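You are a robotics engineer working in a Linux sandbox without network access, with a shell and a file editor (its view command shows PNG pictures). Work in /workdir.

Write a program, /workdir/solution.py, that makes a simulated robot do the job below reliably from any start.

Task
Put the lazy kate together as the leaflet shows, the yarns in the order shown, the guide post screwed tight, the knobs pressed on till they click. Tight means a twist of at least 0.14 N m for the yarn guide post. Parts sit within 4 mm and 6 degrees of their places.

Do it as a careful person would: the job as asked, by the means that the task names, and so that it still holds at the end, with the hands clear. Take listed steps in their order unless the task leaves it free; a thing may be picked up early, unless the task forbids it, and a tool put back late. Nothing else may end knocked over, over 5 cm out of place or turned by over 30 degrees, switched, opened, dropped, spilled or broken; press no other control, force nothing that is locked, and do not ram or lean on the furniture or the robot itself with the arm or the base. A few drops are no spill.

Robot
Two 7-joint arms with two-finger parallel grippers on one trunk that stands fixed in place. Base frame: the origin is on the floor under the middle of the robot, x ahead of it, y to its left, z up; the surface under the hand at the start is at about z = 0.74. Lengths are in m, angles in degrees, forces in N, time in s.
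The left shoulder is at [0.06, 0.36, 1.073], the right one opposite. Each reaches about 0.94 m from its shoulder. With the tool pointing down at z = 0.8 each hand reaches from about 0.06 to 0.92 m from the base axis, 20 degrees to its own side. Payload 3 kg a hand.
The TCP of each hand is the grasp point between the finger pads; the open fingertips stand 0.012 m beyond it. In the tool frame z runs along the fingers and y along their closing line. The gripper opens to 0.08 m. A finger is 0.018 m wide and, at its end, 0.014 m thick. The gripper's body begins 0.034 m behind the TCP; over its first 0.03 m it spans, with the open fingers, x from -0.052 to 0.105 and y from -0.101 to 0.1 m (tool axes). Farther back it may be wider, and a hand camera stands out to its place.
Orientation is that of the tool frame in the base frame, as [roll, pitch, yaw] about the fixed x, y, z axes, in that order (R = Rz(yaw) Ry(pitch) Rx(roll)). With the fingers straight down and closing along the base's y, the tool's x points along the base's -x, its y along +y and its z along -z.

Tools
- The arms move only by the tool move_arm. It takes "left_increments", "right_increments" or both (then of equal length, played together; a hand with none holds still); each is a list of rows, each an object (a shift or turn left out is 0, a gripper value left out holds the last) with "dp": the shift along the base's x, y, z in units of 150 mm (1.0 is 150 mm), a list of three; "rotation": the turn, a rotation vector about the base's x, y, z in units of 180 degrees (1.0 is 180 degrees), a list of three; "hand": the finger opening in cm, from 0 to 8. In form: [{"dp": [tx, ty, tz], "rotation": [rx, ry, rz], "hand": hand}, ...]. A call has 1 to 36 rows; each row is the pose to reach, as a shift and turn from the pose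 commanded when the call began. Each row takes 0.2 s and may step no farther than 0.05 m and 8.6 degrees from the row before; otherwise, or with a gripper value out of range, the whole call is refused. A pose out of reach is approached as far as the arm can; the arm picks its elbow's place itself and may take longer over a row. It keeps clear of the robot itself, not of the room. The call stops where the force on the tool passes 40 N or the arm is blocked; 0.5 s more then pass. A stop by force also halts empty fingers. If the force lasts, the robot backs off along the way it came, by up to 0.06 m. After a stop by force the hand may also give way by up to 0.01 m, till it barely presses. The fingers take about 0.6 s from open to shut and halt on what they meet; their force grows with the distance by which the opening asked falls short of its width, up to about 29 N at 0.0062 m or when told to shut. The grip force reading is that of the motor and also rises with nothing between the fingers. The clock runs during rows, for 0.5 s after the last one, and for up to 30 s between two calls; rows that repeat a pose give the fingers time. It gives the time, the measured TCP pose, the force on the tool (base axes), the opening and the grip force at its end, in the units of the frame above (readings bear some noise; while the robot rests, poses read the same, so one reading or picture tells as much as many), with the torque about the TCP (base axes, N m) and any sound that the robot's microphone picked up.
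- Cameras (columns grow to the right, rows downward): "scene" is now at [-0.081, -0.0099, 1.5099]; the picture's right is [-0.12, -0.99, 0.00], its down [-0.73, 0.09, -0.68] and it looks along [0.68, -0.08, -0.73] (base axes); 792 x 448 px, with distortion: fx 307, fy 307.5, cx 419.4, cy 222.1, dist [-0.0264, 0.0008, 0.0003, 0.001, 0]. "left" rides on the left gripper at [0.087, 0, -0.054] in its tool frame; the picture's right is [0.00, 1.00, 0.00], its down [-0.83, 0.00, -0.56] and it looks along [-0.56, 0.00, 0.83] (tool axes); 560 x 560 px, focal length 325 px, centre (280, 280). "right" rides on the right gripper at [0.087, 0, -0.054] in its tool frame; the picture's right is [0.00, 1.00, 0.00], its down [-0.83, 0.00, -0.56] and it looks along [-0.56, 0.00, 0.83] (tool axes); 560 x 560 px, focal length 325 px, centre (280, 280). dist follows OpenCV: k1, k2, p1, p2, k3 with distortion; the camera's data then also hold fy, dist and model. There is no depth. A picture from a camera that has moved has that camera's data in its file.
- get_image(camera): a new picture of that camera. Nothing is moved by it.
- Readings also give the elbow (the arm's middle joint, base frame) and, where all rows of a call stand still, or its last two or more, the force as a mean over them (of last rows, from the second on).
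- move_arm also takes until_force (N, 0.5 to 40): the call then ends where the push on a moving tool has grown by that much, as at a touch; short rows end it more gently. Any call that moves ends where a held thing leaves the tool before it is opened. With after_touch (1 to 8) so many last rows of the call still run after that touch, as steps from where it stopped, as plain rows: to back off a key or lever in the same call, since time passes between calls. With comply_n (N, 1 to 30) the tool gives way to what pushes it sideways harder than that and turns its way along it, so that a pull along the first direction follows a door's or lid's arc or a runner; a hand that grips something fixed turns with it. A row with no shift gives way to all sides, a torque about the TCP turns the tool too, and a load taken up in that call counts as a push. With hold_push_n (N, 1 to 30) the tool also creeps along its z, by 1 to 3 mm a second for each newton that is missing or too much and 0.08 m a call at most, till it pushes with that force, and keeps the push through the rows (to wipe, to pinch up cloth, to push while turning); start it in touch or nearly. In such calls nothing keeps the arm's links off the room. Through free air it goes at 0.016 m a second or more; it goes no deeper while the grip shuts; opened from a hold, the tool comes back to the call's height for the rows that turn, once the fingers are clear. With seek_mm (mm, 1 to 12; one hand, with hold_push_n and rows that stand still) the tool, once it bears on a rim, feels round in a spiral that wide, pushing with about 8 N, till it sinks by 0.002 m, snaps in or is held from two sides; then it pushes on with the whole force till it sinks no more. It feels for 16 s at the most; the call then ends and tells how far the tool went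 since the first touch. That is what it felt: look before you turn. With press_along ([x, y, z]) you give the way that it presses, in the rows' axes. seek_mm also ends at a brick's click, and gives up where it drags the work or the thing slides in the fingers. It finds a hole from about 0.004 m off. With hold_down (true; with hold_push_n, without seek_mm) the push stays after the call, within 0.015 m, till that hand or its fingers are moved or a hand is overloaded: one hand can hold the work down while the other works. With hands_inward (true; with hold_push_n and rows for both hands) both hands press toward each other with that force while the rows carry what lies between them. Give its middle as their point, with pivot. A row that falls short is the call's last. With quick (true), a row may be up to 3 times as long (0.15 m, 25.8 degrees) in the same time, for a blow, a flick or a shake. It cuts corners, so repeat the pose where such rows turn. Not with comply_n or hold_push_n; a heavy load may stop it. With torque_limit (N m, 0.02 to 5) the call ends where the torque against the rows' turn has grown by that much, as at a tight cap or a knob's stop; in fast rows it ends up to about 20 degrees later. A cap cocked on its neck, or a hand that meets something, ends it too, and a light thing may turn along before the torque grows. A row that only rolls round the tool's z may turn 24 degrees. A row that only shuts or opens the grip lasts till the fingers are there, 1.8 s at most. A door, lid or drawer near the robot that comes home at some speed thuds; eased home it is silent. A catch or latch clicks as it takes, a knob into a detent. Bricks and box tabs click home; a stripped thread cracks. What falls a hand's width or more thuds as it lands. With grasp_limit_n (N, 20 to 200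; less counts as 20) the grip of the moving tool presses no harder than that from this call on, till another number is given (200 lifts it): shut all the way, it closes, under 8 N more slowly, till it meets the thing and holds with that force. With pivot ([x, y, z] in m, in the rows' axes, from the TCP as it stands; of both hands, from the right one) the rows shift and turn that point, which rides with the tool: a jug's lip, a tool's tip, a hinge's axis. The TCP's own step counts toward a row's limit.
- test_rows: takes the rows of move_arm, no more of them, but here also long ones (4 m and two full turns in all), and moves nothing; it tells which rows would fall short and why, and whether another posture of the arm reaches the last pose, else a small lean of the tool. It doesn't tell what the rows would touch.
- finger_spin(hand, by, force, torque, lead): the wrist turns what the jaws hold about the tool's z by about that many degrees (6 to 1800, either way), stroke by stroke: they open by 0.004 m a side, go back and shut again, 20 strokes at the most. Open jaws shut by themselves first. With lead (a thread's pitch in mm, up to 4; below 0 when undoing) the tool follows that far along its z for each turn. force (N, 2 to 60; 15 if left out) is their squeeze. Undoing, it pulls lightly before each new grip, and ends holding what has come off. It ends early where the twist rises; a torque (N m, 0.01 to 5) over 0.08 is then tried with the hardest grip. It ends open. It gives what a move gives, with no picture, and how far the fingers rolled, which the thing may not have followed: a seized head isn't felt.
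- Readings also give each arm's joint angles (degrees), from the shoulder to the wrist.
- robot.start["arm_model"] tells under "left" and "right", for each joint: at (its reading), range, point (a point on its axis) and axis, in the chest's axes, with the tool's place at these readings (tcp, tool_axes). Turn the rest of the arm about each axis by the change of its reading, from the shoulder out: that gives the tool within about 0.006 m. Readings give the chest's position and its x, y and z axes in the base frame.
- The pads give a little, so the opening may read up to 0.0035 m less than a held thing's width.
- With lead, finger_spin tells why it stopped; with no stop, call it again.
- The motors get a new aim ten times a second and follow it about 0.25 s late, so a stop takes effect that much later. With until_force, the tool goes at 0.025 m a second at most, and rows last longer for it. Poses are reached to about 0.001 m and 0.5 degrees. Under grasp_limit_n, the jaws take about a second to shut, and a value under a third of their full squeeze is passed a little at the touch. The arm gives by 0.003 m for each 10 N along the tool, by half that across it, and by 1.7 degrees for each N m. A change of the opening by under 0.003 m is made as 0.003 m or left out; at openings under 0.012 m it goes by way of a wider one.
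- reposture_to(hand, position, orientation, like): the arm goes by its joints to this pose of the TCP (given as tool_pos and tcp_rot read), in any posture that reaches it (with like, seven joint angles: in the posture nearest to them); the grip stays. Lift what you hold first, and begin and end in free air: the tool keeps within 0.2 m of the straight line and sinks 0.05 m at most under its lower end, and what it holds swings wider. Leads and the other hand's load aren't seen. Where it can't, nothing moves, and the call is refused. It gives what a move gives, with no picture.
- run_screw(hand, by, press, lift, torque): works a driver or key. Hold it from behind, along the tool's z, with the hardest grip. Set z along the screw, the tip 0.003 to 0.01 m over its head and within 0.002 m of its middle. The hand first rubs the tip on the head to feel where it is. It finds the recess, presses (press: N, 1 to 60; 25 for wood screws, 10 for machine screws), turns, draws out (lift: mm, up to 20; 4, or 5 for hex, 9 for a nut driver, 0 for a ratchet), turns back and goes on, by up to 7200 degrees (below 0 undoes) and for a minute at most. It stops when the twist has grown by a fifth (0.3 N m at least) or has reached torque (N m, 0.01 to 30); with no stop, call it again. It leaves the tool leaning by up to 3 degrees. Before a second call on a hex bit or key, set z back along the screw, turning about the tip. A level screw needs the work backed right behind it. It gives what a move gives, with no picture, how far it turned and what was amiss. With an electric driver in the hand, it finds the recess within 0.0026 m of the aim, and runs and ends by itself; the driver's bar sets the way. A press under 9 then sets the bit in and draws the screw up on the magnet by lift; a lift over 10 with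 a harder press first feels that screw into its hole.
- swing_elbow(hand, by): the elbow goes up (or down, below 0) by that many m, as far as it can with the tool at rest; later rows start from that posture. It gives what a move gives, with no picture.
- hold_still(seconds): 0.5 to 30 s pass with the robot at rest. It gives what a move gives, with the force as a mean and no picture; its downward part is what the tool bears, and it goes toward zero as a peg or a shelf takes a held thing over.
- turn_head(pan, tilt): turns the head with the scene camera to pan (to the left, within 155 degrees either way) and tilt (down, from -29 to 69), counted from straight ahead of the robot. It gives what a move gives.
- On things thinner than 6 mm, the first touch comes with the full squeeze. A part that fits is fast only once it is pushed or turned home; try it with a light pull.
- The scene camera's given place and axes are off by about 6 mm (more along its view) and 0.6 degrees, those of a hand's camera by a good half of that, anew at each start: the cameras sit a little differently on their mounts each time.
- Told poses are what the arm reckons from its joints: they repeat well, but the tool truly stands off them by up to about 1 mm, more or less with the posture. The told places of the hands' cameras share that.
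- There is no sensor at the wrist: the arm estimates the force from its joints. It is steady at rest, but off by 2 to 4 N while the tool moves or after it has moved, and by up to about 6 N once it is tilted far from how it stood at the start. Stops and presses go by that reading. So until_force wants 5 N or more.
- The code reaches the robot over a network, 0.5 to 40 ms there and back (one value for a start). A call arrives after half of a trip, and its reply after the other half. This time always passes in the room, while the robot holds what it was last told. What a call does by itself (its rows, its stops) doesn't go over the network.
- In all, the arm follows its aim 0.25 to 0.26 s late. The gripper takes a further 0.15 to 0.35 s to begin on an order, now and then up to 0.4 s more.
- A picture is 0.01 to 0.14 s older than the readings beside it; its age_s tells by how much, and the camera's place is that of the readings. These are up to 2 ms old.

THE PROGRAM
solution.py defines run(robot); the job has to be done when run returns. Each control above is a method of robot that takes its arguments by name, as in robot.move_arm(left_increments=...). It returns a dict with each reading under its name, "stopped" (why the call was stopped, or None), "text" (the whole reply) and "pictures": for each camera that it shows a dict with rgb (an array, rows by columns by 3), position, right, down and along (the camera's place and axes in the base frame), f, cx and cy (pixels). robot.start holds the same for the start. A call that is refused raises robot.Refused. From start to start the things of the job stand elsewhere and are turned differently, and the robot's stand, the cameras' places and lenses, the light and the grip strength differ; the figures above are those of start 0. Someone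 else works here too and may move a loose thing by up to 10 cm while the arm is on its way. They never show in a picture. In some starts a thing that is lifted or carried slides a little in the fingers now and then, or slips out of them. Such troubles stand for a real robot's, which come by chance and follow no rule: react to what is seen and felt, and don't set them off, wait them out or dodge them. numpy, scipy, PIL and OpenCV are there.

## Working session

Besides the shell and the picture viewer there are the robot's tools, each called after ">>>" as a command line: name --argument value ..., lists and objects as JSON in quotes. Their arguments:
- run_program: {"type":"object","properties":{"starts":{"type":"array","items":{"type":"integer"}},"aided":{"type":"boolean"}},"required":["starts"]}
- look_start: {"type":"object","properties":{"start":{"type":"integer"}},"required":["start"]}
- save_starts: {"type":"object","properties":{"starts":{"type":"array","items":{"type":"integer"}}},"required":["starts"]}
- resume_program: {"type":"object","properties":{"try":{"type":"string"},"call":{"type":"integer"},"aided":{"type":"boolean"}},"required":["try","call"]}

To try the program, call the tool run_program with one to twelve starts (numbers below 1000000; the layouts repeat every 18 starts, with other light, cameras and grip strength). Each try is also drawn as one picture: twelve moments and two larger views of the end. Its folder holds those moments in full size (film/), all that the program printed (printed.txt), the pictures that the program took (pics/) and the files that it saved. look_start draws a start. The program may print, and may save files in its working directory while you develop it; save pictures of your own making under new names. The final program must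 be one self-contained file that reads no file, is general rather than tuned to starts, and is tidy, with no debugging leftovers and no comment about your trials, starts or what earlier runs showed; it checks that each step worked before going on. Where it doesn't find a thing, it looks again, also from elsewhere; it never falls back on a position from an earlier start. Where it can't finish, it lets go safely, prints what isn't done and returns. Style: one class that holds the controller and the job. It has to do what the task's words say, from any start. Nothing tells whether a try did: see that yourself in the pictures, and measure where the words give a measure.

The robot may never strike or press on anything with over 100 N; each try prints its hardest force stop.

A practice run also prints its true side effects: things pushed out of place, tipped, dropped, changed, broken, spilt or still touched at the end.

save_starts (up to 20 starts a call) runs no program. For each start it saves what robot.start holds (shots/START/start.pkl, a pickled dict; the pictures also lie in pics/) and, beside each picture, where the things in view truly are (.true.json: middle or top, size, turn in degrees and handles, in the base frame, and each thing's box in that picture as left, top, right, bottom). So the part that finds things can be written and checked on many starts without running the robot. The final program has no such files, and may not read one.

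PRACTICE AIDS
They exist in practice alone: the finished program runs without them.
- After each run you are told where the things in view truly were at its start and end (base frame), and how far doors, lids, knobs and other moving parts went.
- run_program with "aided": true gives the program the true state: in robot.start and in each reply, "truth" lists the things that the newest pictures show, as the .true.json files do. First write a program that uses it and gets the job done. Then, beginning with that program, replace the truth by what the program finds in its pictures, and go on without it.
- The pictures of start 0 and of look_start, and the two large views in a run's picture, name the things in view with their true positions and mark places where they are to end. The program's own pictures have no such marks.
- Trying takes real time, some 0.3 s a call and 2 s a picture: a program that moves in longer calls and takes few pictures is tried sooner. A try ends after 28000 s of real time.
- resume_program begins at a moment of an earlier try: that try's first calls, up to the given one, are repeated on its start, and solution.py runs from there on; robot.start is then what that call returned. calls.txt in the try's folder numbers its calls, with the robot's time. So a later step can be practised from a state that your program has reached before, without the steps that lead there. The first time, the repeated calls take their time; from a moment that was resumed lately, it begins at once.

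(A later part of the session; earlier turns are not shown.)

```bash
cd /workdir && grep -n "finger_spin" solution.py; grep -n "    def " solution.py | sed -n '1,200p' | tail -75
```

```text
2040:            reply = self.call("finger_spin", hand=hand.name, by=1200, lead=1, torque=0.25, force=20)
1190:    def further_cost(plan):
1241:    def further_cost(plan):
1291:    def further_cost(plan):
1319:    def cost_with(plan, gap):
1332:    def further_cost(plan):
1360:    def further_cost(plan):
1380:    def onward(plan, taker):
1422:    def share_in_walls(points):
1443:    def further_cost(plan):
1491:    def __init__(self, robot):
1512:    def take_readings(self, reply):
1523:    def call(self, control, **arguments):
1533:    def play(self, hand, rows, **options):
1536:    def move(self, hand, waypoints, step, gap=None, **options):
1548:    def go(self, hand, waypoints, step, gap=None):
1557:    def lower(self, hand, waypoints, step, force):
1568:    def grip(self, hand, gap):
1571:    def reachable(self, hand, waypoints):
1577:    def set_out(self, hand, plans, gap=None):
1584:    def travel(self, hand, plans, gap):
1608:    def ease_arm(self, hand):
1618:    def park(self, hand):
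1625:    def look(self, hand):
1636:    def overview(self, hand, target, yaw, tilt, distance=0.40):
1641:    def close_look(self, hand, part, radius, earlier):
1646:    def holder(self):
1649:    def nearer_hand(self, point):
1654:    def filled(self):
1657:    def seated(self, base):
1660:    def scene(self):
1663:    def missing(self, shape):
1667:    def forget(self, part):
1670:    def look_again_at(self, point, trouble):
1675:    def lose_part(self, hand):
1681:    def fit_base(self, hand, views, guess, give):
1687:    def find_base(self, hand):
1700:    def calibrate(self, hand):
1719:    def find_board(self, hand):
1729:    def balance_white(self, hand, view):
1736:    def read_leaflet(self, hand):
1748:    def add_parts(self, hand, target, yaw, tilt, closely=False):
1765:    def sweep_table(self, hand, looks):
1771:    def search(self, rounds=(FIRST_LOOKS, FURTHER_LOOKS)):
1784:    def inspect(self, hand, part):
1805:    def follow_base(self, hand, views):
1816:    def plans_for(self, hand, part, seat):
1826:    def set_down_plans(self, seat):
1831:    def best_hand(self, part, seat):
1836:    def choose(self, seat):
1841:        def fitting():
1854:    def tries_at(self, part):
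1857:    def fetch(self, seat):
1869:    def make_room(self, part, seat):
1886:    def neighbours(self, part):
1895:    def push(self, hand, part, ways):
1908:    def last_look(self, hand, part):
1921:    def pick_up(self, hand, part, seat):
1944:    def measure_held(self, hand, views):
1951:    def let_go(self, hand, top):
1957:    def set_down(self, hand, plans):
1969:    def deliver(self, hand, seat):
1978:    def aim(self, hand, seat):
1997:    def insert(self, hand, seat):
2020:    def press(self, hand, most):
2028:    def from_above(self, hand, point, gap):
2035:    def tighten(self, hand, post):
2047:    def press_home(self, hand, knob):
2055:    def examine(self, hand, seat):
2070:    def secure(self, seat):
2092:    def persist(self, action, finished):
2107:    def get_ready(self):
2125:    def advance(self, seat):
2136:    def put_away(self, hand):
2147:    def withdraw(self):
2154:    def assemble(self):
```

```bash
cd /workdir && sed -n 1,125p solution.py
```

```text
"""Assemble a lazy kate: guide post, spindles, cork pads, yarn bobbins and end knobs.

Each hand camera is calibrated on the brass bushes of the base. All loose parts are solids of
revolution, and are measured by fitting their outlines to the edges in the pictures, on the table
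as well as in the fingers. Lengths are in m and angles in degrees unless a name says otherwise.
"""
from itertools import chain, combinations, islice, product
from types import SimpleNamespace as Record

import cv2
import numpy as np
from scipy.ndimage import maximum_filter
from scipy.optimize import least_squares
from scipy.spatial.transform import Rotation

MM = 0.001
UP = np.array([0.0, 0.0, 1.0])
TABLE_Z = 0.74

# ---------------------------------------------------------------------------- the kit
# Base, board and leaflet have their origins in the middle of their faces. x leads away from the
# stud, away from the robot and up the page; y leads to the left.
BASE_HALF = np.array([70.0, 150.0]) * MM
BASE_HEIGHT = 29.5 * MM
BUSHES = np.array([[22.0, 95.0, 0.0], [22.0, 0.0, 0.0], [22.0, -95.0, 0.0]]) * MM
BUSH_RADIUS = 9 * MM
BUSH_DEPTH = 22 * MM
STUD = np.array([-48.0, 0.0, 0.0]) * MM
BOARD_HALF = np.array([155.0, 400.0]) * MM
BOARD_HEIGHT = 8 * MM
RACK_HALF = np.array([18.0, 80.0]) * MM
RACK_SLOTS = np.array([[90.0, 215.0, 26.0], [90.0, 270.0, 26.0], [90.0, 325.0, 26.0]]) * MM
LEAFLET_HALF = np.array([150.0, 210.0]) * MM
LEAFLET_SLOPE = 60.0
LEAFLET_YARNS = np.array([[-66.0, -29.0, 0.0], [-71.0, -52.5, 0.0], [-76.0, -76.0, 0.0]]) * MM
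EYELET = Record(height=65.5 * MM, radius=7.8 * MM, wire=1.3 * MM)
THREAD_OVERRUN = 14.0       # how far past whole turns the post goes, from its first thread to tight


def solid(name, profile, length, width, grip, **facts):
    """A kind of part, from the (radius, height) corners of its outline, listed from its foot.

    length is from foot to top, width is what the fingers span, and grip is the height at which
    they take it from the top and from the side; all are given in mm. rests are the ways its axis
    may point at rest. tone is its colour (see tone_at) on the (radius, height) rings in skin.
    crease is the least bend of its outline that shows as an edge, and slant is how far from its
    axis the fingers may point while it is put in its place. sure is the score of an outline from
    which on it is hardly ever mistaken.
    """
    corners = np.array(profile, float) * MM
    run = np.roll(corners, -1, axis=0) - corners
    normals = np.c_[run[:, 1], -run[:, 0]] / np.linalg.norm(run, axis=1)[:, None]
    cell = 0.25 * MM
    size = np.ceil(corners.max(axis=0) / cell).astype(int) + 1
    section = np.zeros((size[1], size[0]), np.uint8)
    cv2.fillPoly(section, [np.round(corners / cell).astype(np.int32)], 1)
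    return Record(name=name, corners=corners, normals=normals, section=section, cell=cell,
                  radius=corners[:, 0].max(), height=corners[:, 1].max(), length=length * MM,
                  width=width * MM, grip=np.array(grip) * MM, **facts)


def leaning(lean, step, span=360):
    """Directions that lean so far from the vertical, in steps round the compass."""
    a, b = np.radians(lean), np.radians(np.arange(0, span, step))
    return list(np.c_[np.sin(a) * np.cos(b), np.sin(a) * np.sin(b), np.full(len(b), np.cos(a))])


PROPPED = leaning(25, 30) + leaning(45, 20) + leaning(66, 15)   # with one end up on an edge
POST = solid("guide post",
             [(3, 0), (13.8, 0), (13.8, 7.8), (9.2, 13.8), (9.2, 19.6), (13, 25.6), (13, 49.8),
              (8.4, 55), (0, 55), (0, 12), (3, 12)],
             length=55, width=26, grip=(44, 37), count=1, reversible=False, slant=15, crease=60,
             rests=[UP] + leaning(90, 12), sure=0.57, tone=(0.21, 0.36),
             skin=[(14.3, 4), (9.7, 17), (13.5, 30), (13.5, 45), (7, 55.5)])
SPINDLE = solid("spindle",
                [(0, 0), (4, 0), (5, 1), (5, 115), (3.4, 116), (2.7, 116), (2.7, 122.5),
                 (3.6, 124.6), (2.2, 127), (0, 127)],
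                length=127, width=10, grip=(100, 85), count=3, reversible=False, slant=87,
                crease=60, rests=[UP], sure=0.36, tone=None, skin=[])
PAD = solid("cork pad", [(5.6, 0), (20.8, 0), (20.8, 7.5), (5.6, 7.5)],
            length=9, width=42, grip=(13.7, 9), count=3, reversible=True, slant=35, crease=60,
            rests=[UP] + leaning(18, 90), sure=0.48, tone=(0.28, 0.41),
            skin=[(14, -0.5), (14, 8)])
BOBBIN = solid("bobbin",
               [(5.5, 0), (26.7, 0), (28, 1.3), (28, 8.6), (20.8, 8.6), (23.8, 13.5), (23.8, 66.5),
                (20.8, 71.4), (28, 71.4), (28, 78.7), (26.7, 80), (5.5, 80)],
               length=80, width=56, grip=(73, 75), count=3, reversible=True, slant=35, crease=60,
               rests=[UP] + leaning(13, 90) + leaning(90, 12, 180), sure=0.42, tone=(0.20, 0.34),
               skin=[(17, -0.5), (28.5, 4.7), (28.5, 75.3), (17, 80.5)])
KNOB = solid("knob",
             [(4, 0), (8.9, 0), (12.2, 2.8), (12.2, 13.8), (10.75, 18), (8.4, 20.5), (4.4, 22.2),
              (0, 22.2), (0, 13), (4, 13)],
             length=22.3, width=24.5, grip=(13.5, 10.5), count=3, reversible=False, slant=87,
             crease=30, rests=[UP, -UP] + leaning(90, 45), sure=0.44, tone=(0.25, 0.84),
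             skin=[(7, -0.5), (12.7, 8), (7, 21.7)])


def seat(shape, name, index, place, foot, mouth, entry):
    """A part's place on the base.

    foot is the height in mm of its foot there, mouth that at which its foot meets the stud, bush
    or spindle, and entry is how far past the mouth it is sure to be on its way home.
    """
    return Record(shape=shape, name=name, index=index, entry=entry * MM, travel=(mouth - foot) * MM,
                  middle=place + UP * (foot * MM + shape.length / 2), mouth=place + UP * mouth * MM)


SEATS = [seat(POST, "guide post", None, STUD, 0, 14, 6)] + [
    seat(shape, f"{side} {shape.name}", index, BUSHES[index], *heights)
    for shape, heights in ((SPINDLE, (-22, 0, 8)), (PAD, (0, 105, 18)), (BOBBIN, (9, 105, 30)),
                           (KNOB, (94, 105, 3)))
    for index, side in ((2, "right"), (1, "middle"), (0, "left"))]


# ---------------------------------------------------------------------------- geometry
def unit(v):
    return v / np.maximum(np.linalg.norm(v, axis=-1, keepdims=True), 1e-12)


def turn(axis, degrees):
    """The rotation about the x, y or z axis."""
    i = "xyz".index(axis)
    j, k = (i + 1) % 3, (i + 2) % 3
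    axes = np.eye(3)
    axes[j, j] = axes[k, k] = np.cos(np.radians(degrees))
```

```bash
cd /workdir && sed -n 1485,1830p solution.py
```

```text
class KateAssembler:
    """Takes the robot through the leaflet's steps, and keeps track of where everything is.

    A step that goes wrong raises RuntimeError. It is then tried again from what is found.
    """

    def __init__(self, robot):
        self.robot = robot
        self.troubles = (RuntimeError, ValueError, robot.Refused)
        self.hands = [Record(name=name, side=side, shoulder=np.array([0.06, 0.36 * side, 1.073]),
                             mount=np.zeros(6), white=None, held=None, parked=False)
                      for name, side in (("right", -1), ("left", 1))]
        self.base = self.board = self.leaflet = self.yarns = None
        self.loose = []         # the parts that lie about
        self.entered = None     # the seat into which a part has been put but not yet been seen
        self.done = []          # the seats whose part is fast and was seen to sit right
        self.doubts = []        # points where things were not as they had been seen
        self.stuck = []         # the points where a part couldn't be taken, once for each try
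        self.dead_ends = []     # poses that a hand set out for but didn't get to
        self.illusions = []     # what looked like parts from afar, but not from close by
        self.allowance = 0.0    # how much worse than usual a part may look, once one isn't found
        self.misses = 0         # how often the part in the hand has failed to go in
        self.blocked = None     # the point that the part in the hand is being moved away from
        self.fastened = False   # whether the last part was felt to be tight or heard to click
        self.take_readings(robot.start)

    # ------------------------------------------------------------------------ the robot
    def take_readings(self, reply):
        for hand in self.hands:
            if f"{hand.name}_tool_pos" in reply:
                angles = reply[f"{hand.name}_tcp_rot"]
                hand.tool = pose(reply[f"{hand.name}_tool_pos"],
                                 Rotation.from_euler("xyz", angles, degrees=True).as_matrix())
                hand.gap = reply[f"{hand.name}_finger_gap"]
                hand.force = np.array(reply[f"{hand.name}_ft_force"])
                hand.elbow = np.array(reply[f"{hand.name}_elbow"])
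                hand.joints = reply[f"{hand.name}_joint angles"]

    def call(self, control, **arguments):
        reply = getattr(self.robot, control)(**arguments)
        self.take_readings(reply)
        if hand := self.holder():
            if hand.gap < hand.held.shape.width - GRIP_SLACK:
                self.lose_part(hand)
        if "snap" in reply["text"] or "click" in reply["text"]:
            self.fastened = True
        return reply

    def play(self, hand, rows, **options):
        return self.call("move_arm", **{f"{hand.name}_increments": rows}, **options)

    def move(self, hand, waypoints, step, gap=None, **options):
        """Move through some poses; tell why the move was stopped, if it was."""
        hand.parked = False
        path = path_through(hand, waypoints, step)
        for first in range(0, len(path), 20):
            rows = rows_for(hand, path[first:first + 20])
            if gap is not None and abs(gap - hand.gap) > 3 * MM:
                rows[0]["hand"] = 100.0 * gap
            if stopped := self.play(hand, rows, **options)["stopped"]:
                return stopped
        return None

    def go(self, hand, waypoints, step, gap=None):
        """Move through free air; draw back upward from anything that is met on the way."""
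        stopped = self.move(hand, waypoints, step, gap)
        if stopped or np.linalg.norm(hand.tool.p - waypoints[-1].p) > 10 * MM:
            point = hand.tool.p
            if stopped or np.linalg.norm(hand.force) > 12.0:
                self.move(hand, [shifted(hand.tool, 50 * MM * UP)], 2 * GENTLE_STEP)
            self.look_again_at(point, f"the {hand.name} arm didn't get there: {stopped}")

    def lower(self, hand, waypoints, step, force):
        """Go down through some poses, and stop at what is touched twice at the same height."""
        touched_at = np.inf
        while self.move(hand, waypoints, step, until_force=force):
            height = hand.tool.p[2]
            if height < waypoints[-1].p[2] + 4 * MM or height > touched_at - MM:
                return
            touched_at = height
            waypoints = [w for w in waypoints if w.p[2] < height]
            self.move(hand, [shifted(hand.tool, 3 * MM * UP)], GENTLE_STEP)

    def grip(self, hand, gap):
        self.play(hand, [{"hand": 100.0 * gap}])

    def reachable(self, hand, waypoints):
        path = path_through(hand, waypoints, 1.0)
        some = [path[i] for i in np.unique(np.linspace(0, len(path) - 1, 36).round().astype(int))]
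        reply = self.robot.test_rows(**{f"{hand.name}_increments": rows_for(hand, some)})
        return not any("would fall short" in key for key in reply)

    def set_out(self, hand, plans, gap=None):
        """Go to the first pose of the best plan that the arm can carry out, and give that plan."""
        for other in self.hands:
            if other is not hand:
                self.park(other)
        return self.travel(hand, plans, gap)

    def travel(self, hand, plans, gap):
        """Move fast only at a safe height, and feel the way down from there."""
        start = lifted(hand.tool, max(gap or 0.0, hand.gap), hand.held)
        if start.p[2] > hand.tool.p[2] + 2 * MM:
            self.go(hand, [start], CARRY_STEP)
        self.ease_arm(hand)
        scene, widest = self.scene(), max(gap or 0.0, hand.gap)
        for plan in islice(plans, 60):
            goal = plan.poses[0]
            if any(much_alike(goal, dead_end) for dead_end in self.dead_ends):
                continue
            waypoints = route(scene, hand, lifted(goal, widest, hand.held), widest)
            if waypoints and self.reachable(hand, waypoints + plan.poses):
                self.dead_ends.append(goal)
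                self.go(hand, waypoints, CARRY_STEP if hand.held else TRAVEL_STEP, gap)
                if waypoints[-1].p[2] > goal.p[2] + MM:
                    self.lower(hand, [goal], GENTLE_STEP, 9.0)
                if hand.tool.p[2] > goal.p[2] + 6 * MM:
                    self.look_again_at(hand.tool.p, f"something is in the {hand.name} hand's way")
                self.dead_ends.pop()
                return plan
        self.dead_ends = []
        raise RuntimeError(f"the {hand.name} hand finds no clear way")

    def ease_arm(self, hand):
        """Bring an arm back to its usual posture if its shoulder has wound up or its elbow sunk."""
        if max(abs(hand.joints[0]), abs(hand.joints[2])) > (150 if hand.held else 115):
            high_up = within_reach(hand, pose([*hand.tool.p[:2], 1.08], hand.tool.R))
            self.move(hand, [high_up], CARRY_STEP)
            self.call("reposture_to", hand=hand.name, position=[0.5, 0.36 * hand.side, 1.08],
                      orientation=[180.0, 0.0, 180.0], like=[0, -15, 0, 140, 0, 50, 0])
        elif elbow_lean(hand) > 35 and hand.tool.R[2, 2] < -0.8:
            self.call("swing_elbow", hand=hand.name, by=0.3)

    def park(self, hand):
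        if not hand.parked:
            places = [pose([0.40, 0.46 * hand.side, z], attitude(yaw, 0))
                      for z, yaw in product((1.05, 1.0), (0, -40 * hand.side))]
            self.travel(hand, (Record(poses=[place]) for place in places), None)
            hand.parked = True

    def look(self, hand):
        """A picture from a hand's camera, with the hand's own parts marked as hidden."""
        picture = self.call("get_image", camera=hand.name)["pictures"][hand.name]
        view = make_view(picture, hand.mount)
        view.tool = hand.tool
        if hand.white is not None:
            view.white = hand.white
        for corners in box_corners(hand_boxes(hand.gap)[:5]):
            mask_out(view, to_world(hand.tool, corners))
        return view

    def overview(self, hand, target, yaw, tilt, distance=0.40):
        self.set_out(hand, overview_plans(hand, target, yaw, tilt, distance),
                     None if hand.held else WIDE_OPEN)
        return self.look(hand)

    def close_look(self, hand, part, radius, earlier):
        self.set_out(hand, look_plans(self.scene(), hand, part, radius, earlier), WIDE_OPEN)
        return hiding_walls(self.look(hand), self.scene(), part)

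    # ------------------------------------------------------------------------ what is where
    def holder(self):
        return next((hand for hand in self.hands if hand.held), None)

    def nearer_hand(self, point):
        """The hand at work, unless the point is far off for it and the other hand is nearer."""
        return min(self.hands, key=lambda hand: 0.1 * hand.parked
                   + max(np.linalg.norm((point - hand.shoulder)[:2]), 0.62))

    def filled(self):
        return self.done + ([self.entered] if self.entered and not self.holder() else [])

    def seated(self, base):
        return [placed(seat.shape, compose(base, pose(seat.middle))) for seat in self.filled()]

    def scene(self):
        return make_scene(self.base, self.board, self.leaflet, self.loose + self.seated(self.base))

    def missing(self, shape):
        known = self.loose + self.filled() + [hand.held for hand in self.hands if hand.held]
        return sum(thing.shape is shape for thing in known) < shape.count

    def forget(self, part):
        self.loose = [other for other in self.loose if other is not part]

    def look_again_at(self, point, trouble):
        """Break off a step, to go on after a new look around a point."""
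        self.doubts.append(point)
        raise RuntimeError(trouble)

    def lose_part(self, hand):
        """Let go of whatever the fingers have shut on instead of their part."""
        name, point = hand.held.shape.name, hand.tool.p
        self.let_go(hand, point[2])
        self.look_again_at(point, f"the {name} has slipped out of the fingers")

    def fit_base(self, hand, views, guess, give):
        """Fit the base to what the parts leave to be seen of it."""
        parts = self.loose + self.seated(guess)
        return fit_flat([hiding(view, parts + carried(hand, view)) for view in views],
                        base_edges, guess, give)

    def find_base(self, hand):
        """Look for the base from above, first where it was last seen."""
        guess = self.base or pose([0.62, -0.05, TABLE_Z + BOARD_HEIGHT + BASE_HEIGHT])
        for aside, yaw in ((0.0, 0), (0.15, 0), (-0.15, 0), (0.0, -50 * hand.side)):
            middle = shifted(guess, np.array([0.0, aside, 0.0]))
            view = self.overview(hand, middle.p, yaw, 15)
            base = find_flat(view, base_edges, middle, (0.18, 0.22), range(-36, 37, 3))
            base = self.fit_base(hand, [view], base, 3 * MM)
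            if base.score > 0.45:
                self.base = base
                return
        raise RuntimeError("the base isn't found")

    def calibrate(self, hand):
        """Find how a hand's camera truly sits, from looks at the bushes from several sides."""
        middle = to_world(self.base, BUSHES[1])
        ahead, views, pixels = heading(middle - hand.shoulder), [], []
        for yaw, tilt, distance in CALIBRATION_LOOKS:
            view = self.overview(hand, middle, ahead + yaw, tilt, distance)
            base = find_flat(view, base_edges, self.base, (25 * MM, 25 * MM), range(-3, 4))
            bushes = [fit_bush([view], bush) for bush in to_world(base, BUSHES)]
            if min(bush.score for bush in bushes) > 0.35:
                views.append(view)
                pixels.append(project(view, [bush.p for bush in bushes]))
        if len(views) >= len(CALIBRATION_LOOKS) - 1:
            mount, base, error = calibrate(views, pixels, self.base)
            if error < 2.0:
                hand.mount, self.base = mount, base
                return
        self.find_base(hand)
        raise RuntimeError(f"the {hand.name} camera's pictures of the base don't agree")

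    def find_board(self, hand):
        guess = pose(self.base.p - BASE_HEIGHT * UP)
        for yaw in (0, 40, -40):
            view = self.overview(hand, guess.p + [0.08, 0.0, 0.0], yaw, 20, 0.45)
            board = find_flat(view, board_edges, guess, (0.14, 0.14), range(-6, 7))
            if board.score > 0.45:
                self.board = pose([*board.p[:2], guess.p[2]], board.R)
                return view
        raise RuntimeError("the board isn't found")

    def balance_white(self, hand, view):
        """Take the colour of the grey board as this camera's white."""
        points = to_world(self.board, level_grid((0, 0), BOARD_HALF, 0.0, 5 * MM)).reshape(-1, 3)
        bare = floor_under(self.scene().slabs, points) < self.board.p[2] + MM
        hand.white = np.median(tone_at(view, points[bare & in_sight(view, points)]), axis=0)
        view.white = hand.white

    def read_leaflet(self, hand):
        middle = to_world(self.board, [0.27, 0.0, 0.0]) * [1, 1, 0]
        middle[2] = TABLE_Z + LEAFLET_HALF[0] * np.sin(np.radians(LEAFLET_SLOPE)) + 4 * MM
        guess = pose(middle, self.board.R @ turn("y", -LEAFLET_SLOPE))
        for aside in (0.0, -0.12, 0.12):
            view = self.overview(hand, middle + [0.0, aside, 0.0], 0, -20)
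            leaflet = find_flat(view, leaflet_edges, guess, (0.1, 0.2), range(-12, 13, 2))
            if leaflet.score > 0.42 and (yarns := read_yarns(view, leaflet)) is not None:
                self.leaflet, self.yarns = leaflet, yarns
                return
        raise RuntimeError("the leaflet can't be read")

    def add_parts(self, hand, target, yaw, tilt, closely=False):
        """Look at a stretch of the table: forget the parts that are gone, and add missing ones."""
        distance = 0.32 if closely else 0.40
        view = self.overview(hand, target, yaw, tilt, distance)
        if hand.white is None:
            self.balance_white(hand, view)
        view = hiding(view, carried(hand, view))
        self.loose = [part for part in self.loose if not is_gone(view, self.scene(), part)]
        view = hiding(view, self.scene().parts)
        middle = np.r_[target[:2], TABLE_Z]
        for shape in filter(self.missing, (BOBBIN, KNOB, PAD, SPINDLE, POST)):
            for part in spot_parts(view, self.scene(), shape, middle, (0.7 * distance,) * 2,
                                   self.allowance, propped=closely or self.allowance > 0):
                if not any(other.shape is shape and np.linalg.norm(other.p - part.p) < 20 * MM
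                           and part.score < other.score + 0.1 for other in self.illusions):
                    self.loose.append(part)

    def sweep_table(self, hand, looks):
        for x, y, yaw, tilt in looks:
            if any(self.missing(seat.shape) for seat in SEATS):
                self.add_parts(hand, to_world(self.board, [x, y * hand.side, 0.0]),
                               yaw * hand.side, tilt)

    def search(self, rounds=(FIRST_LOOKS, FURTHER_LOOKS)):
        """Look for missing parts where they were last, and then all over the table."""
        while self.doubts:
            target = np.r_[self.doubts.pop()[:2], self.board.p[2]]
            hand = self.nearer_hand(target)
            for yaw in (0, 70, -70):
                if yaw == 0 or any(self.missing(seat.shape) for seat in SEATS):
                    self.add_parts(hand, target, heading(target - hand.shoulder) + yaw, 18,
                                   closely=True)
        for looks in rounds:
            for hand in sorted(self.hands, key=lambda hand: hand.parked):
                self.sweep_table(hand, looks)

    def inspect(self, hand, part):
        """Measure a loose part from close by; give it anew."""
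        shape = part.shape
        radius = 30 * MM if shape is SPINDLE and part.R[2, 2] < 0.9 else shape.radius
        views = [self.close_look(hand, part, radius, [])]
        while len(views) < 4:
            views.append(self.close_look(hand, part, radius, views))
            best, lead = refit_part(part, views, self.scene())
            if lead > 0.08 or best.score < 0.2:
                break
        self.forget(part)
        if best.score < 0.3 or best.colour < 0.35:
            self.illusions.append(part)
            self.look_again_at(part.p, f"the {shape.name} isn't where it was seen")
        if shape is not SPINDLE and best.R[2, 2] > np.cos(np.radians(6 if shape is KNOB else 4)):
            best.R = np.eye(3)
        if shape is BOBBIN:
            best.yarn = yarn_of(best, views, self.yarns)
        self.loose.append(best)
        return best

    def follow_base(self, hand, views):
        """Refit the base to some pictures; look for it anew if it has been moved."""
        base = self.fit_base(hand, views, self.base, 1.5 * MM)
        if base.count < 40:
            return
        if base.score < 0.38 or np.linalg.norm(base.p - self.base.p) > 4 * MM:
            self.find_base(hand)
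            raise RuntimeError("the base wasn't where it had been")
        self.base = base

    # ------------------------------------------------------------------------ taking parts
    def plans_for(self, hand, part, seat):
        """Grasps for a part: straight for its seat if that can be, else by way of a set-down."""
        scene = self.scene()
        if self.blocked is not None:
            yield from indirect_plans(scene, hand, part, self.set_down_plans(seat))
        elif any(any(direct_plans(scene, other, part, seat)) for other in self.hands):
            yield from direct_plans(scene, hand, part, seat)
        else:
            yield from indirect_plans(scene, hand, part, self.set_down_plans(seat))

    def set_down_plans(self, seat):
        if self.blocked is not None:
            return lambda scene, hand, held: aside_plans(scene, hand, held, self.blocked)
        return lambda scene, hand, held: staging_plans(scene, self.hands, hand, held, seat)
```

```bash
cd /workdir && sed -n 1830,2171p solution.py; sed -n 1228,1285p solution.py
```

```text
    def best_hand(self, part, seat):
        offers = [(plan.cost, hand) for hand in self.hands
                  for plan in islice(self.plans_for(hand, part, seat), 1)]
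        return min(offers, key=lambda offer: offer[0])[1] if offers else None

    def choose(self, seat):
        """The part for a seat: of those that fit, the one that stands straightest and nearest.

        But a fallen spindle is taken first, while the fewest others stand in the hand's way.
        """
        def fitting():
            return [part for part in self.loose if part.shape is seat.shape
                    and (seat.shape is not BOBBIN or part.yarn in (seat.index, None))]

        if not fitting():
            self.search()
        if not fitting():
            self.allowance, self.illusions = min(self.allowance + 0.08, 0.16), self.illusions[-1:]
            raise RuntimeError(f"no {seat.name} is found")
        goal, weight = to_world(self.base, seat.middle), 0.3 if seat.shape is SPINDLE else -0.3
        return min(fitting(), key=lambda part: np.linalg.norm(part.p - goal) + weight * part.R[2, 2]
                   - (part.yarn == seat.index) + self.tries_at(part))

    def tries_at(self, part):
        return sum(np.linalg.norm(part.p - point) < 20 * MM for point in self.stuck)

    def fetch(self, seat):
        """Pick up the part for a seat; make room round it if there is no grasp, or two failed."""
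        self.blocked = None
        part = self.choose(seat)
        part = self.inspect(self.nearer_hand(part.p), part)
        if seat.shape is BOBBIN and part.yarn != seat.index:
            return
        if self.tries_at(part) < 2 and (hand := self.best_hand(part, seat)):
            self.pick_up(hand, part, seat)
        else:
            self.make_room(part, seat)

    def make_room(self, part, seat):
        """Pick up a part that is in another's way, or else push that one clear."""
        self.stuck = [point for point in self.stuck if np.linalg.norm(part.p - point) > 20 * MM]
        self.blocked = part.p
        blockers, others = self.neighbours(part)
        ways = list(open_ways(self.scene(), self.hands, part))
        pushers = [hand for hand in self.hands if any(push_plans(self.scene(), hand, part, ways))]
        for other in blockers if pushers else blockers + others:
            other = self.inspect(self.nearer_hand(other.p), other)
            if hand := self.best_hand(other, seat):
                return self.pick_up(hand, other, seat)
        if pushers:
            hand = min(pushers, key=lambda hand: stretch(hand, pose(part.p, DOWN)))
            return self.push(hand, part, ways)
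        self.stuck.append(part.p)
        self.look_again_at(part.p, f"the {seat.name} can't be got at")

    def neighbours(self, part):
        """The loose parts near a part: those without which it could be gripped, and the others."""
        blockers, others = [], []
        for other in sorted(self.loose, key=lambda other: np.linalg.norm(other.p - part.p))[1:]:
            if other.shape is not SPINDLE and np.linalg.norm(other.p - part.p) < 0.17:
                freed = can_be_gripped(without(self.scene(), other), self.hands, part)
                (blockers if freed else others).append(other)
        return blockers, others

    def push(self, hand, part, ways):
        """Push a part out of a tight place."""
        over, start, end = self.set_out(hand, push_plans(self.scene(), hand, part, ways), 0.0).poses
        self.lower(hand, [start], GENTLE_STEP, 9.0)
        if hand.tool.p[2] > start.p[2] + 3 * MM:
            self.dead_ends.append(over)
        else:
            self.move(hand, [end], GENTLE_STEP, until_force=9.0)
            self.move(hand, [shifted(hand.tool, 4 * MM * unit(start.p - end.p))], GENTLE_STEP)
        self.forget(part)
        self.look_again_at(part.p + (hand.tool.p - start.p) / 2,
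                           f"the {part.shape.name} had to be pushed clear")

    def last_look(self, hand, part):
        """Make sure that a part is still under the hand; give the little by which it is off."""
        scene, view = self.scene(), self.look(hand)
        if share_in_sight(hiding_foreground(view, scene, part), part) < 0.3:
            return np.zeros(3)
        slack = (np.eye(3), [3 * MM, 3 * MM, 0.4 * MM, 0.5, 0.5, 0.5])
        seen = fit_part(part.shape, part, [hiding_walls(view, scene, part)], slack,
                        reaches=(8.0, 5.0, 3.0, 2.0, 1.5), floor=floor_for(part.shape, part, scene))
        shift = (seen.p - part.p) * [1, 1, 0]
        if seen.score < 0.4 * part.score or np.linalg.norm(shift) > 3.5 * MM:
            self.look_again_at(part.p, f"the {part.shape.name} isn't where it was")
        return shift

    def pick_up(self, hand, part, seat):
        shape = part.shape
        plan = self.set_out(hand, self.plans_for(hand, part, seat), opening_for(shape))
        shift = self.last_look(hand, part)
        over, grasp = (shifted(tool, shift) for tool in plan.poses)
        if plan.gap < opening_for(shape):
            self.grip(hand, plan.gap)
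        self.lower(hand, [shifted(over, -2 * MM * UP), grasp], GENTLE_STEP, 9.0)
        if np.linalg.norm(hand.tool.p - grasp.p) < 2.5 * MM:
            self.grip(hand, 0.0)
            if -GRIP_SLACK < hand.gap - shape.width < 3 * MM:
                self.forget(part)
                hand.held, self.fastened, self.misses = plan.held, False, 0
                hand.held.p = to_local(hand.tool, part.p + shift) * [1, 0, 1]
                self.go(hand, [shifted(grasp, (BUSH_DEPTH + 20 * MM) * UP)], GENTLE_STEP)
                if shape is POST:
                    self.measure_held(hand, [self.look(hand)])
                return
            self.grip(hand, plan.gap)
        self.stuck.append(part.p)
        self.go(hand, [over], GENTLE_STEP)
        self.look_again_at(part.p, f"the fingers didn't get round the {shape.name}")

    def measure_held(self, hand, views):
        """Find how the part lies in the fingers."""
        held = fit_held(hand.held, views)
        if held.score > 0.15:
            hand.held = held

    # ------------------------------------------------------------------------ placing parts
    def let_go(self, hand, top):
        """Open the fingers, and lift them clear of some height."""
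        shape, hand.held = hand.held.shape, None
        self.grip(hand, opening_for(shape))
        self.go(hand, [clear_above(hand.tool, top)], 2 * GENTLE_STEP)

    def set_down(self, hand, plans):
        plan = self.set_out(hand, plans(self.scene(), hand, hand.held))
        self.measure_held(hand, [self.look(hand)])
        touching = holding(hand.held, plan.spot, plan.yaw, plan.lean)
        self.lower(hand, [shifted(touching, 20 * MM * UP), shifted(touching, -MM * UP)],
                   FEELING_STEP, 6.0)
        if hand.tool.p[2] > touching.p[2] + 18 * MM:
            self.go(hand, [plan.poses[0]], GENTLE_STEP)
            self.look_again_at(plan.spot, f"something is under the {hand.held.shape.name}")
        self.loose.append(placed(plan.after.shape, plan.after, plan.after.yarn, score=0.0))
        self.let_go(hand, surface(plan.after)[:, 2].max())

    def deliver(self, hand, seat):
        """Put the held part into its seat if it lies right for that, and else set it down."""
        self.entered = None
        if (self.blocked is None and self.misses < 3
                and any(insert_plans(self.scene(), hand, hand.held, seat))):
            self.insert(hand, seat)
        else:
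            self.set_down(hand, self.set_down_plans(seat))

    def aim(self, hand, seat):
        """Measure the held part and its seat; give the plan, the seat's mouth and its axis."""
        plan = self.set_out(hand, insert_plans(self.scene(), hand, hand.held, seat))
        views = [self.look(hand)]
        self.go(hand, [plan.poses[1]], CARRY_STEP)
        views.append(self.look(hand))
        self.measure_held(hand, views)
        self.follow_base(hand, views)
        views = [hiding(view, carried(hand, view)) for view in views]
        mouth = axis = to_world(self.base, seat.mouth)
        if seat.shape is SPINDLE:
            mouth = axis = fit_bush(views, mouth).p
        elif seat.shape is not POST:
            mouth, score = fit_tip(views, self.base, seat)
            if score < 0.3:
                self.find_base(hand)
                raise RuntimeError(f"the spindle for the {seat.name} doesn't show")
        return plan, mouth, axis

    def insert(self, hand, seat):
        plan, mouth, axis = self.aim(hand, seat)
        if not fit_to_insert(hand.held):
            return
        at_mouth, on_axis = (holding(hand.held, point, plan.yaw) for point in (mouth, axis))
        way = [shifted(at_mouth, -min(plan.depth + 2 * MM, 12 * MM) * UP)]
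        if plan.depth > 12 * MM:
            way += [shifted(on_axis, -min(plan.depth, most) * UP) for most in (30 * MM, np.inf)]
        self.entered = seat
        self.go(hand, [shifted(at_mouth, 20 * MM * UP)], 2 * GENTLE_STEP)
        self.lower(hand, [shifted(at_mouth, 4 * MM * UP)] + way, FEELING_STEP, 7.0)
        if -3 * MM < at_mouth.p[2] - hand.tool.p[2] < seat.entry:
            self.play(hand, [{}] * 3, hold_push_n=8, seek_mm=3 + 2 * self.misses,
                      press_along=[0, 0, -1])
        if at_mouth.p[2] - hand.tool.p[2] < seat.entry:
            self.misses += 1
            self.go(hand, [shifted(hand.tool, 30 * MM * UP)], GENTLE_STEP)
            raise RuntimeError(f"the {seat.name} didn't go in")
        if seat.shape is KNOB:
            self.press(hand, 22.0)
        self.let_go(hand, max(mouth[2], to_world(self.base, seat.middle)[2] + seat.shape.length / 2)
                    + (25 * MM if seat.shape is POST else 0.0))

    def press(self, hand, most):
        """Push down, a little harder each time, until a knob clicks; then ease off."""
        pushes = 0
        while not self.fastened and hand.force[2] < most and pushes < 8:
            self.play(hand, [{"dp": [0.0, 0.0, -1.5 * MM / 0.15]}] * 2)
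            pushes += 1
        self.play(hand, [{"dp": [0.0, 0.0, max(hand.force[2], 0.0) * 0.3 * MM / 0.15]}])

    def from_above(self, hand, point, gap):
        """Take the hand, pointing straight down, to just above a point; give the pose there."""
        tools = [pose(point, attitude(easy_yaw(hand, point) + yaw, 0))
                 for yaw in (0, 30, -30, 60, -60)]
        plans = (Record(poses=[shifted(tool, 45 * MM * UP), tool]) for tool in tools)
        return self.set_out(hand, plans, gap).poses[1]

    def tighten(self, hand, post):
        """Screw the post down till it takes a twist well above what is asked."""
        head = post.p + UP * (POST.grip[0] - POST.length / 2)
        self.lower(hand, [self.from_above(hand, head, opening_for(POST))], GENTLE_STEP, 9.0)
        for _ in range(4):
            reply = self.call("finger_spin", hand=hand.name, by=1200, lead=1, torque=0.25, force=20)
            if "torque asked for" in str(reply["stopped"]):
                self.fastened = True
                break
        self.grip(hand, opening_for(POST))
        self.go(hand, [shifted(hand.tool, 55 * MM * UP)], 2 * GENTLE_STEP)

    def press_home(self, hand, knob):
        """Press a knob on with the shut fingertips."""
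        touching = self.from_above(hand, knob.p + UP * (KNOB.length / 2 + FINGERTIP), 0.0)
        self.lower(hand, [shifted(touching, 8 * MM * UP), shifted(touching, -3 * MM * UP)],
                   FEELING_STEP, 7.0)
        self.press(hand, 32.0)
        self.go(hand, [shifted(touching, 30 * MM * UP)], 2 * GENTLE_STEP)

    def examine(self, hand, seat):
        """The part in a seat as the pictures show it, or None."""
        expected, views = placed(seat.shape, compose(self.base, pose(seat.middle))), []
        for _ in range(2):
            views.append(self.close_look(hand, expected, max(seat.shape.radius, 15 * MM), views))
        self.follow_base(hand, views)
        home = compose(self.base, pose(seat.middle))
        slack = (np.eye(3), [2 * MM, 2 * MM, 3 * MM, 2.0, 2.0, 0.01])
        fits = [fit_part(seat.shape, shifted(home, rise * UP), views, slack, floor=self.base.p[2])
                for rise in (0.0, 3 * MM, 6 * MM)]
        part = max(fits, key=lambda fit: fit.score)
        if seat.shape is BOBBIN:
            part.yarn = yarn_of(part, views, self.yarns)
        return part if part.score > 0.22 and part.colour > 0.3 else None

    def secure(self, seat):
        """Look at the part in a seat; make it fast if it isn't, and else note it as done."""
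        place = to_world(self.base, seat.middle)
        hand = self.nearer_hand(place)
        part = self.examine(hand, seat)
        if part is None:
            self.entered = None
            self.look_again_at(place, f"the {seat.name} isn't in its place")
        off = to_local(self.base, part.p) - seat.middle
        if seat.shape is POST and not (self.fastened and off[2] < 2 * MM):
            self.tighten(hand, pose([*to_world(self.base, STUD)[:2], part.p[2]]))
        elif seat.shape is KNOB and not (self.fastened and off[2] < 2 * MM):
            self.press_home(hand, part)
        elif off[2] > 2.5 * MM:
            raise RuntimeError(f"the {seat.name} doesn't sit right down")
        elif part.yarn not in (None, seat.index):
            raise RuntimeError(f"the {seat.name} shows another yarn than the leaflet does")
        else:
            self.done.append(seat)
            self.entered, self.dead_ends = None, []

    # ------------------------------------------------------------------------ the steps
    def persist(self, action, finished):
        """Repeat an action until something is finished, and carry on after setbacks."""
        setbacks = 0
        for _ in range(60):
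            if finished():
                return
            try:
                action()
            except self.troubles as trouble:
                print(f"Setback: {trouble}")
                setbacks += 1
                if setbacks > 19:
                    break
        raise RuntimeError("too many setbacks")

    def get_ready(self):
        """Find the base, set up both cameras, and read the leaflet."""
        right, left = self.hands
        if not self.base:
            self.find_base(right)
        elif not right.mount.any():
            self.calibrate(right)
        elif not self.board:
            self.balance_white(right, self.find_board(right))
            self.loose = racked_spindles(self.board)
        elif not self.leaflet:
            self.read_leaflet(right)
            self.sweep_table(right, FIRST_LOOKS)
        else:
            self.calibrate(left)
            self.sweep_table(left, FIRST_LOOKS)
            self.search([FURTHER_LOOKS])

    def advance(self, seat):
        """Do the next thing that a seat needs."""
        if self.doubts:
            self.search()
        elif hand := self.holder():
            self.deliver(hand, seat)
        elif self.entered:
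            self.secure(seat)
        else:
            self.fetch(seat)

    def put_away(self, hand):
        """Set down what a hand still holds: on a free spot, or else right where it is."""
        self.blocked, self.entered = self.base.p, None
        try:
            self.set_down(hand, self.set_down_plans(None))
        except self.troubles:
            if hand.held:
                below = pose([*hand.tool.p[:2], TABLE_Z], hand.tool.R)
                self.lower(hand, [below], FEELING_STEP, 6.0)
                self.let_go(hand, hand.tool.p[2])

    def withdraw(self):
        """Leave both hands empty and clear of the work."""
        if hand := self.holder():
            self.put_away(hand)
        for hand in self.hands:
            self.park(hand)

    def assemble(self):
        try:
            self.persist(self.get_ready, lambda: self.hands[1].mount.any())
            for seat in SEATS:
                self.persist(lambda: self.advance(seat), lambda: any(s is seat for s in self.done))
                print(f"The {seat.name} is in its place.")
        except RuntimeError as trouble:
            print(f"Giving up: {trouble}")
        try:
            self.persist(self.withdraw, lambda: all(hand.parked for hand in self.hands))
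        except RuntimeError:
            print("The hands could not be drawn back.")
        left_over = [seat.name for seat in SEATS[len(self.done):]]
        print("Not done: " + ", ".join(left_over) if left_over else "The lazy kate is assembled.")


def run(robot):
    KateAssembler(robot).assemble()
def opening_for(shape):
    return shape.width + 14 * MM


def clear_above(tool, top):
    """A pose raised so that the fingertips are well above some height."""
    return shifted(tool, UP * max(top + FINGERTIP + 15 * MM - tool.p[2], 20 * MM))


def insert_plans(scene, hand, held, seat):
    """Ways to see a seat from both sides of the held part, and then to lower the part into it."""
    shape, mouth = held.shape, to_world(scene.base, seat.mouth)

    def further_cost(plan):
        over = holding(held, mouth, plan.yaw)
        for plan.depth in np.arange(seat.travel, seat.entry, -2 * MM):
            home = shifted(over, -plan.depth * UP)
            space = room(scene, home, opening_for(shape))
            if space > 0 or not (shape is PAD or shape is SPINDLE):
                break
        if space <= 0 or not wrist_is_clear(scene, hand, home):
            return np.inf
        aside = over.R[:, 1] * (shape.radius + 20 * MM)
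        for rise in np.arange(20 * MM, 0.14, 15 * MM):
            looks = [within_reach(hand, shifted(over, rise * UP + s * aside)) for s in (1, -1)]
            if min(room(scene, p, shape.width, held) for p in sweep(hand, *looks)) > 8 * MM:
                plan.poses = looks + [over, home]
                cost = 0.0 if shape is PAD else crowding(space) + 100.0 * (seat.travel - plan.depth)
                return cost + strain(hand, home) + 10.0 * rise
        return np.inf

    plans = []
    in_line = heading(scene.base.R[:, 1]) - heading(holding(held, mouth, 0.0).R @ held.R[:, 0])
    in_line += THREAD_OVERRUN if shape is POST else 0.0
    for turned in range(0, 360, 15) if fit_to_insert(held) else ():
        tool = holding(held, mouth, in_line + turned)
        eyelet_askew = abs(np.sin(np.radians(turned))) if shape is POST else 0.0
        plans.append(Record(cost=strain(hand, tool) + effort(hand, tool) + 8.0 * eyelet_askew,
                            yaw=in_line + turned))
    return best_first(by_cost(plans), further_cost, 8)


def free_spots(scene, shape):
    """Level places where a part could be stood for a moment."""
    spots = []
    for frame, half in scene.slabs:
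        reach = np.maximum(half - 20 * MM, 0.0)
        lines = [np.linspace(-r, r, 1 + int(np.ceil(r / (17 * MM)))) for r in reach]
        grid = to_world(frame, [(x, y, 0.0) for x, y in product(*lines)])
        things = things_above(scene, frame.p[2] + 10 * MM)
        for spot in grid[floor_under(scene.slabs, grid) < frame.p[2] + MM]:
            if (np.linalg.norm((things - spot)[:, :2], axis=1).min() > shape.radius + 22 * MM
                    and np.linalg.norm(scene.holes - spot, axis=1).min() > shape.radius + 12 * MM):
                spots.append(spot)
    return spots


def rest_plans(scene, hand, held, spots, goal):
```

```bash
cd /workdir && cat dev/show.py; cat dev/build.sh; sed -n 95,150p runs/042_start1026/calls.txt | tr '\n' ';'; ls runs/042_start1026/pics | head -80 | tr '\n' ' '
```

```text
exec(open('/workdir/dev/lib.py').read())
# show.py size run:pic[:x,y,z,half] ...
S=int(sys.argv[1]); ims=[]
for a in sys.argv[2:]:
    p=a.split(':'); v=pk(glob.glob(f'/workdir/runs/*{p[0]}')[-1]+f'/v{int(p[1]):03d}.pk'); im=v.raw
    if len(p)>2:
        q=list(map(float,p[2].split(','))); c=project(v,np.array(q[:3])); s=S/(2*q[3]); im=cv2.warpAffine(im,np.array([[s,0,S/2-s*c[0]],[0,s,S/2-s*c[1]]]),(S,S),flags=cv2.INTER_CUBIC)
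    else: im=cv2.resize(im,(S,S),interpolation=cv2.INTER_AREA)
    ims.append(txt(im.copy(),':'.join(p[:2])))
sheet(ims,max(1,1280//S))
#!/bin/sh
cd /workdir; if [ "$1" = final ]; then cat src/*.py > solution.py; else cat src/*.py dev/debug.py $1 > solution.py; fi; python3 -c "import ast;ast.parse(open('solution.py').read())"; wc -l solution.py
95 131.4 s get_image;96 131.5 s test_rows;97 135.1 s move_arm;98 135.1 s get_image;99 136.7 s test_rows;100 137.6 s move_arm;101 137.7 s get_image;102 141.0 s move_arm;103 142.3 s move_arm;104 144.4 s move_arm;105 144.5 s get_image;106 145.9 s move_arm;107 146.0 s test_rows;108 148.8 s move_arm;109 150.5 s move_arm;110 150.6 s get_image;111 152.1 s move_arm;112 152.1 s get_image;113 154.6 s move_arm;114 158.5 s move_arm;115 159.5 s move_arm;116 160.9 s move_arm;117 162.0 s move_arm;118 163.9 s move_arm;119 164.0 s test_rows;120 166.2 s move_arm;121 166.2 s get_image;122 166.4 s test_rows;123 169.9 s move_arm;124 169.9 s get_image;125 170.0 s test_rows;126 173.3 s move_arm;127 175.8 s move_arm;128 242.2 s finger_spin;129 289.7 s finger_spin;130 290.4 s move_arm;131 292.3 s move_arm;132 292.4 s test_rows;133 293.3 s move_arm;134 293.3 s get_image;135 293.4 s test_rows;136 296.9 s move_arm;137 297.0 s get_image;138 297.1 s test_rows;139 300.8 s move_arm;140 300.9 s test_rows;141 305.4 s move_arm;142 306.5 s move_arm;143 306.5 s get_image;144 306.7 s test_rows;145 311.2 s move_arm;146 312.4 s move_arm;147 312.4 s get_image;148 314.0 s test_rows;149 316.0 s move_arm;150 316.1 s get_image;000_left.json 000_left.png 000_right.json 000_right.png 000_scene.json 000_scene.png 005_right.json 005_right.png 009_right.json 009_right.png 013_right.json 013_right.png 016_right.json 016_right.png 019_right.json 019_right.png 023_right.json 023_right.png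 026_right.json 026_right.png 030_right.json 030_right.png 033_right.json 033_right.png 037_right.json 037_right.png 041_right.json 041_right.png 048_left.json 048_left.png 051_left.json 051_left.png 055_left.json 055_left.png 058_left.json 058_left.png 062_left.json 062_left.png 065_left.json 065_left.png 068_left.json 068_left.png 072_left.json 072_left.png 079_right.json 079_right.png 086_right.json 086_right.png 094_right.json 094_right.png 099_right.json 099_right.png 108_right.json 108_right.png 115_right.json 115_right.png 119_right.json 119_right.png 122_right.json 122_right.png 127_right.json 127_right.png 133_right.json 133_right.png 135_right.json 135_right.png 145_right.json 145_right.png 149_right.json 149_right.png 161_right.json 161_right.png 164_right.json 164_right.png 171_left.json 171_left.png 175_left.json 175_left.png 178_left.json 178_left.png 
```

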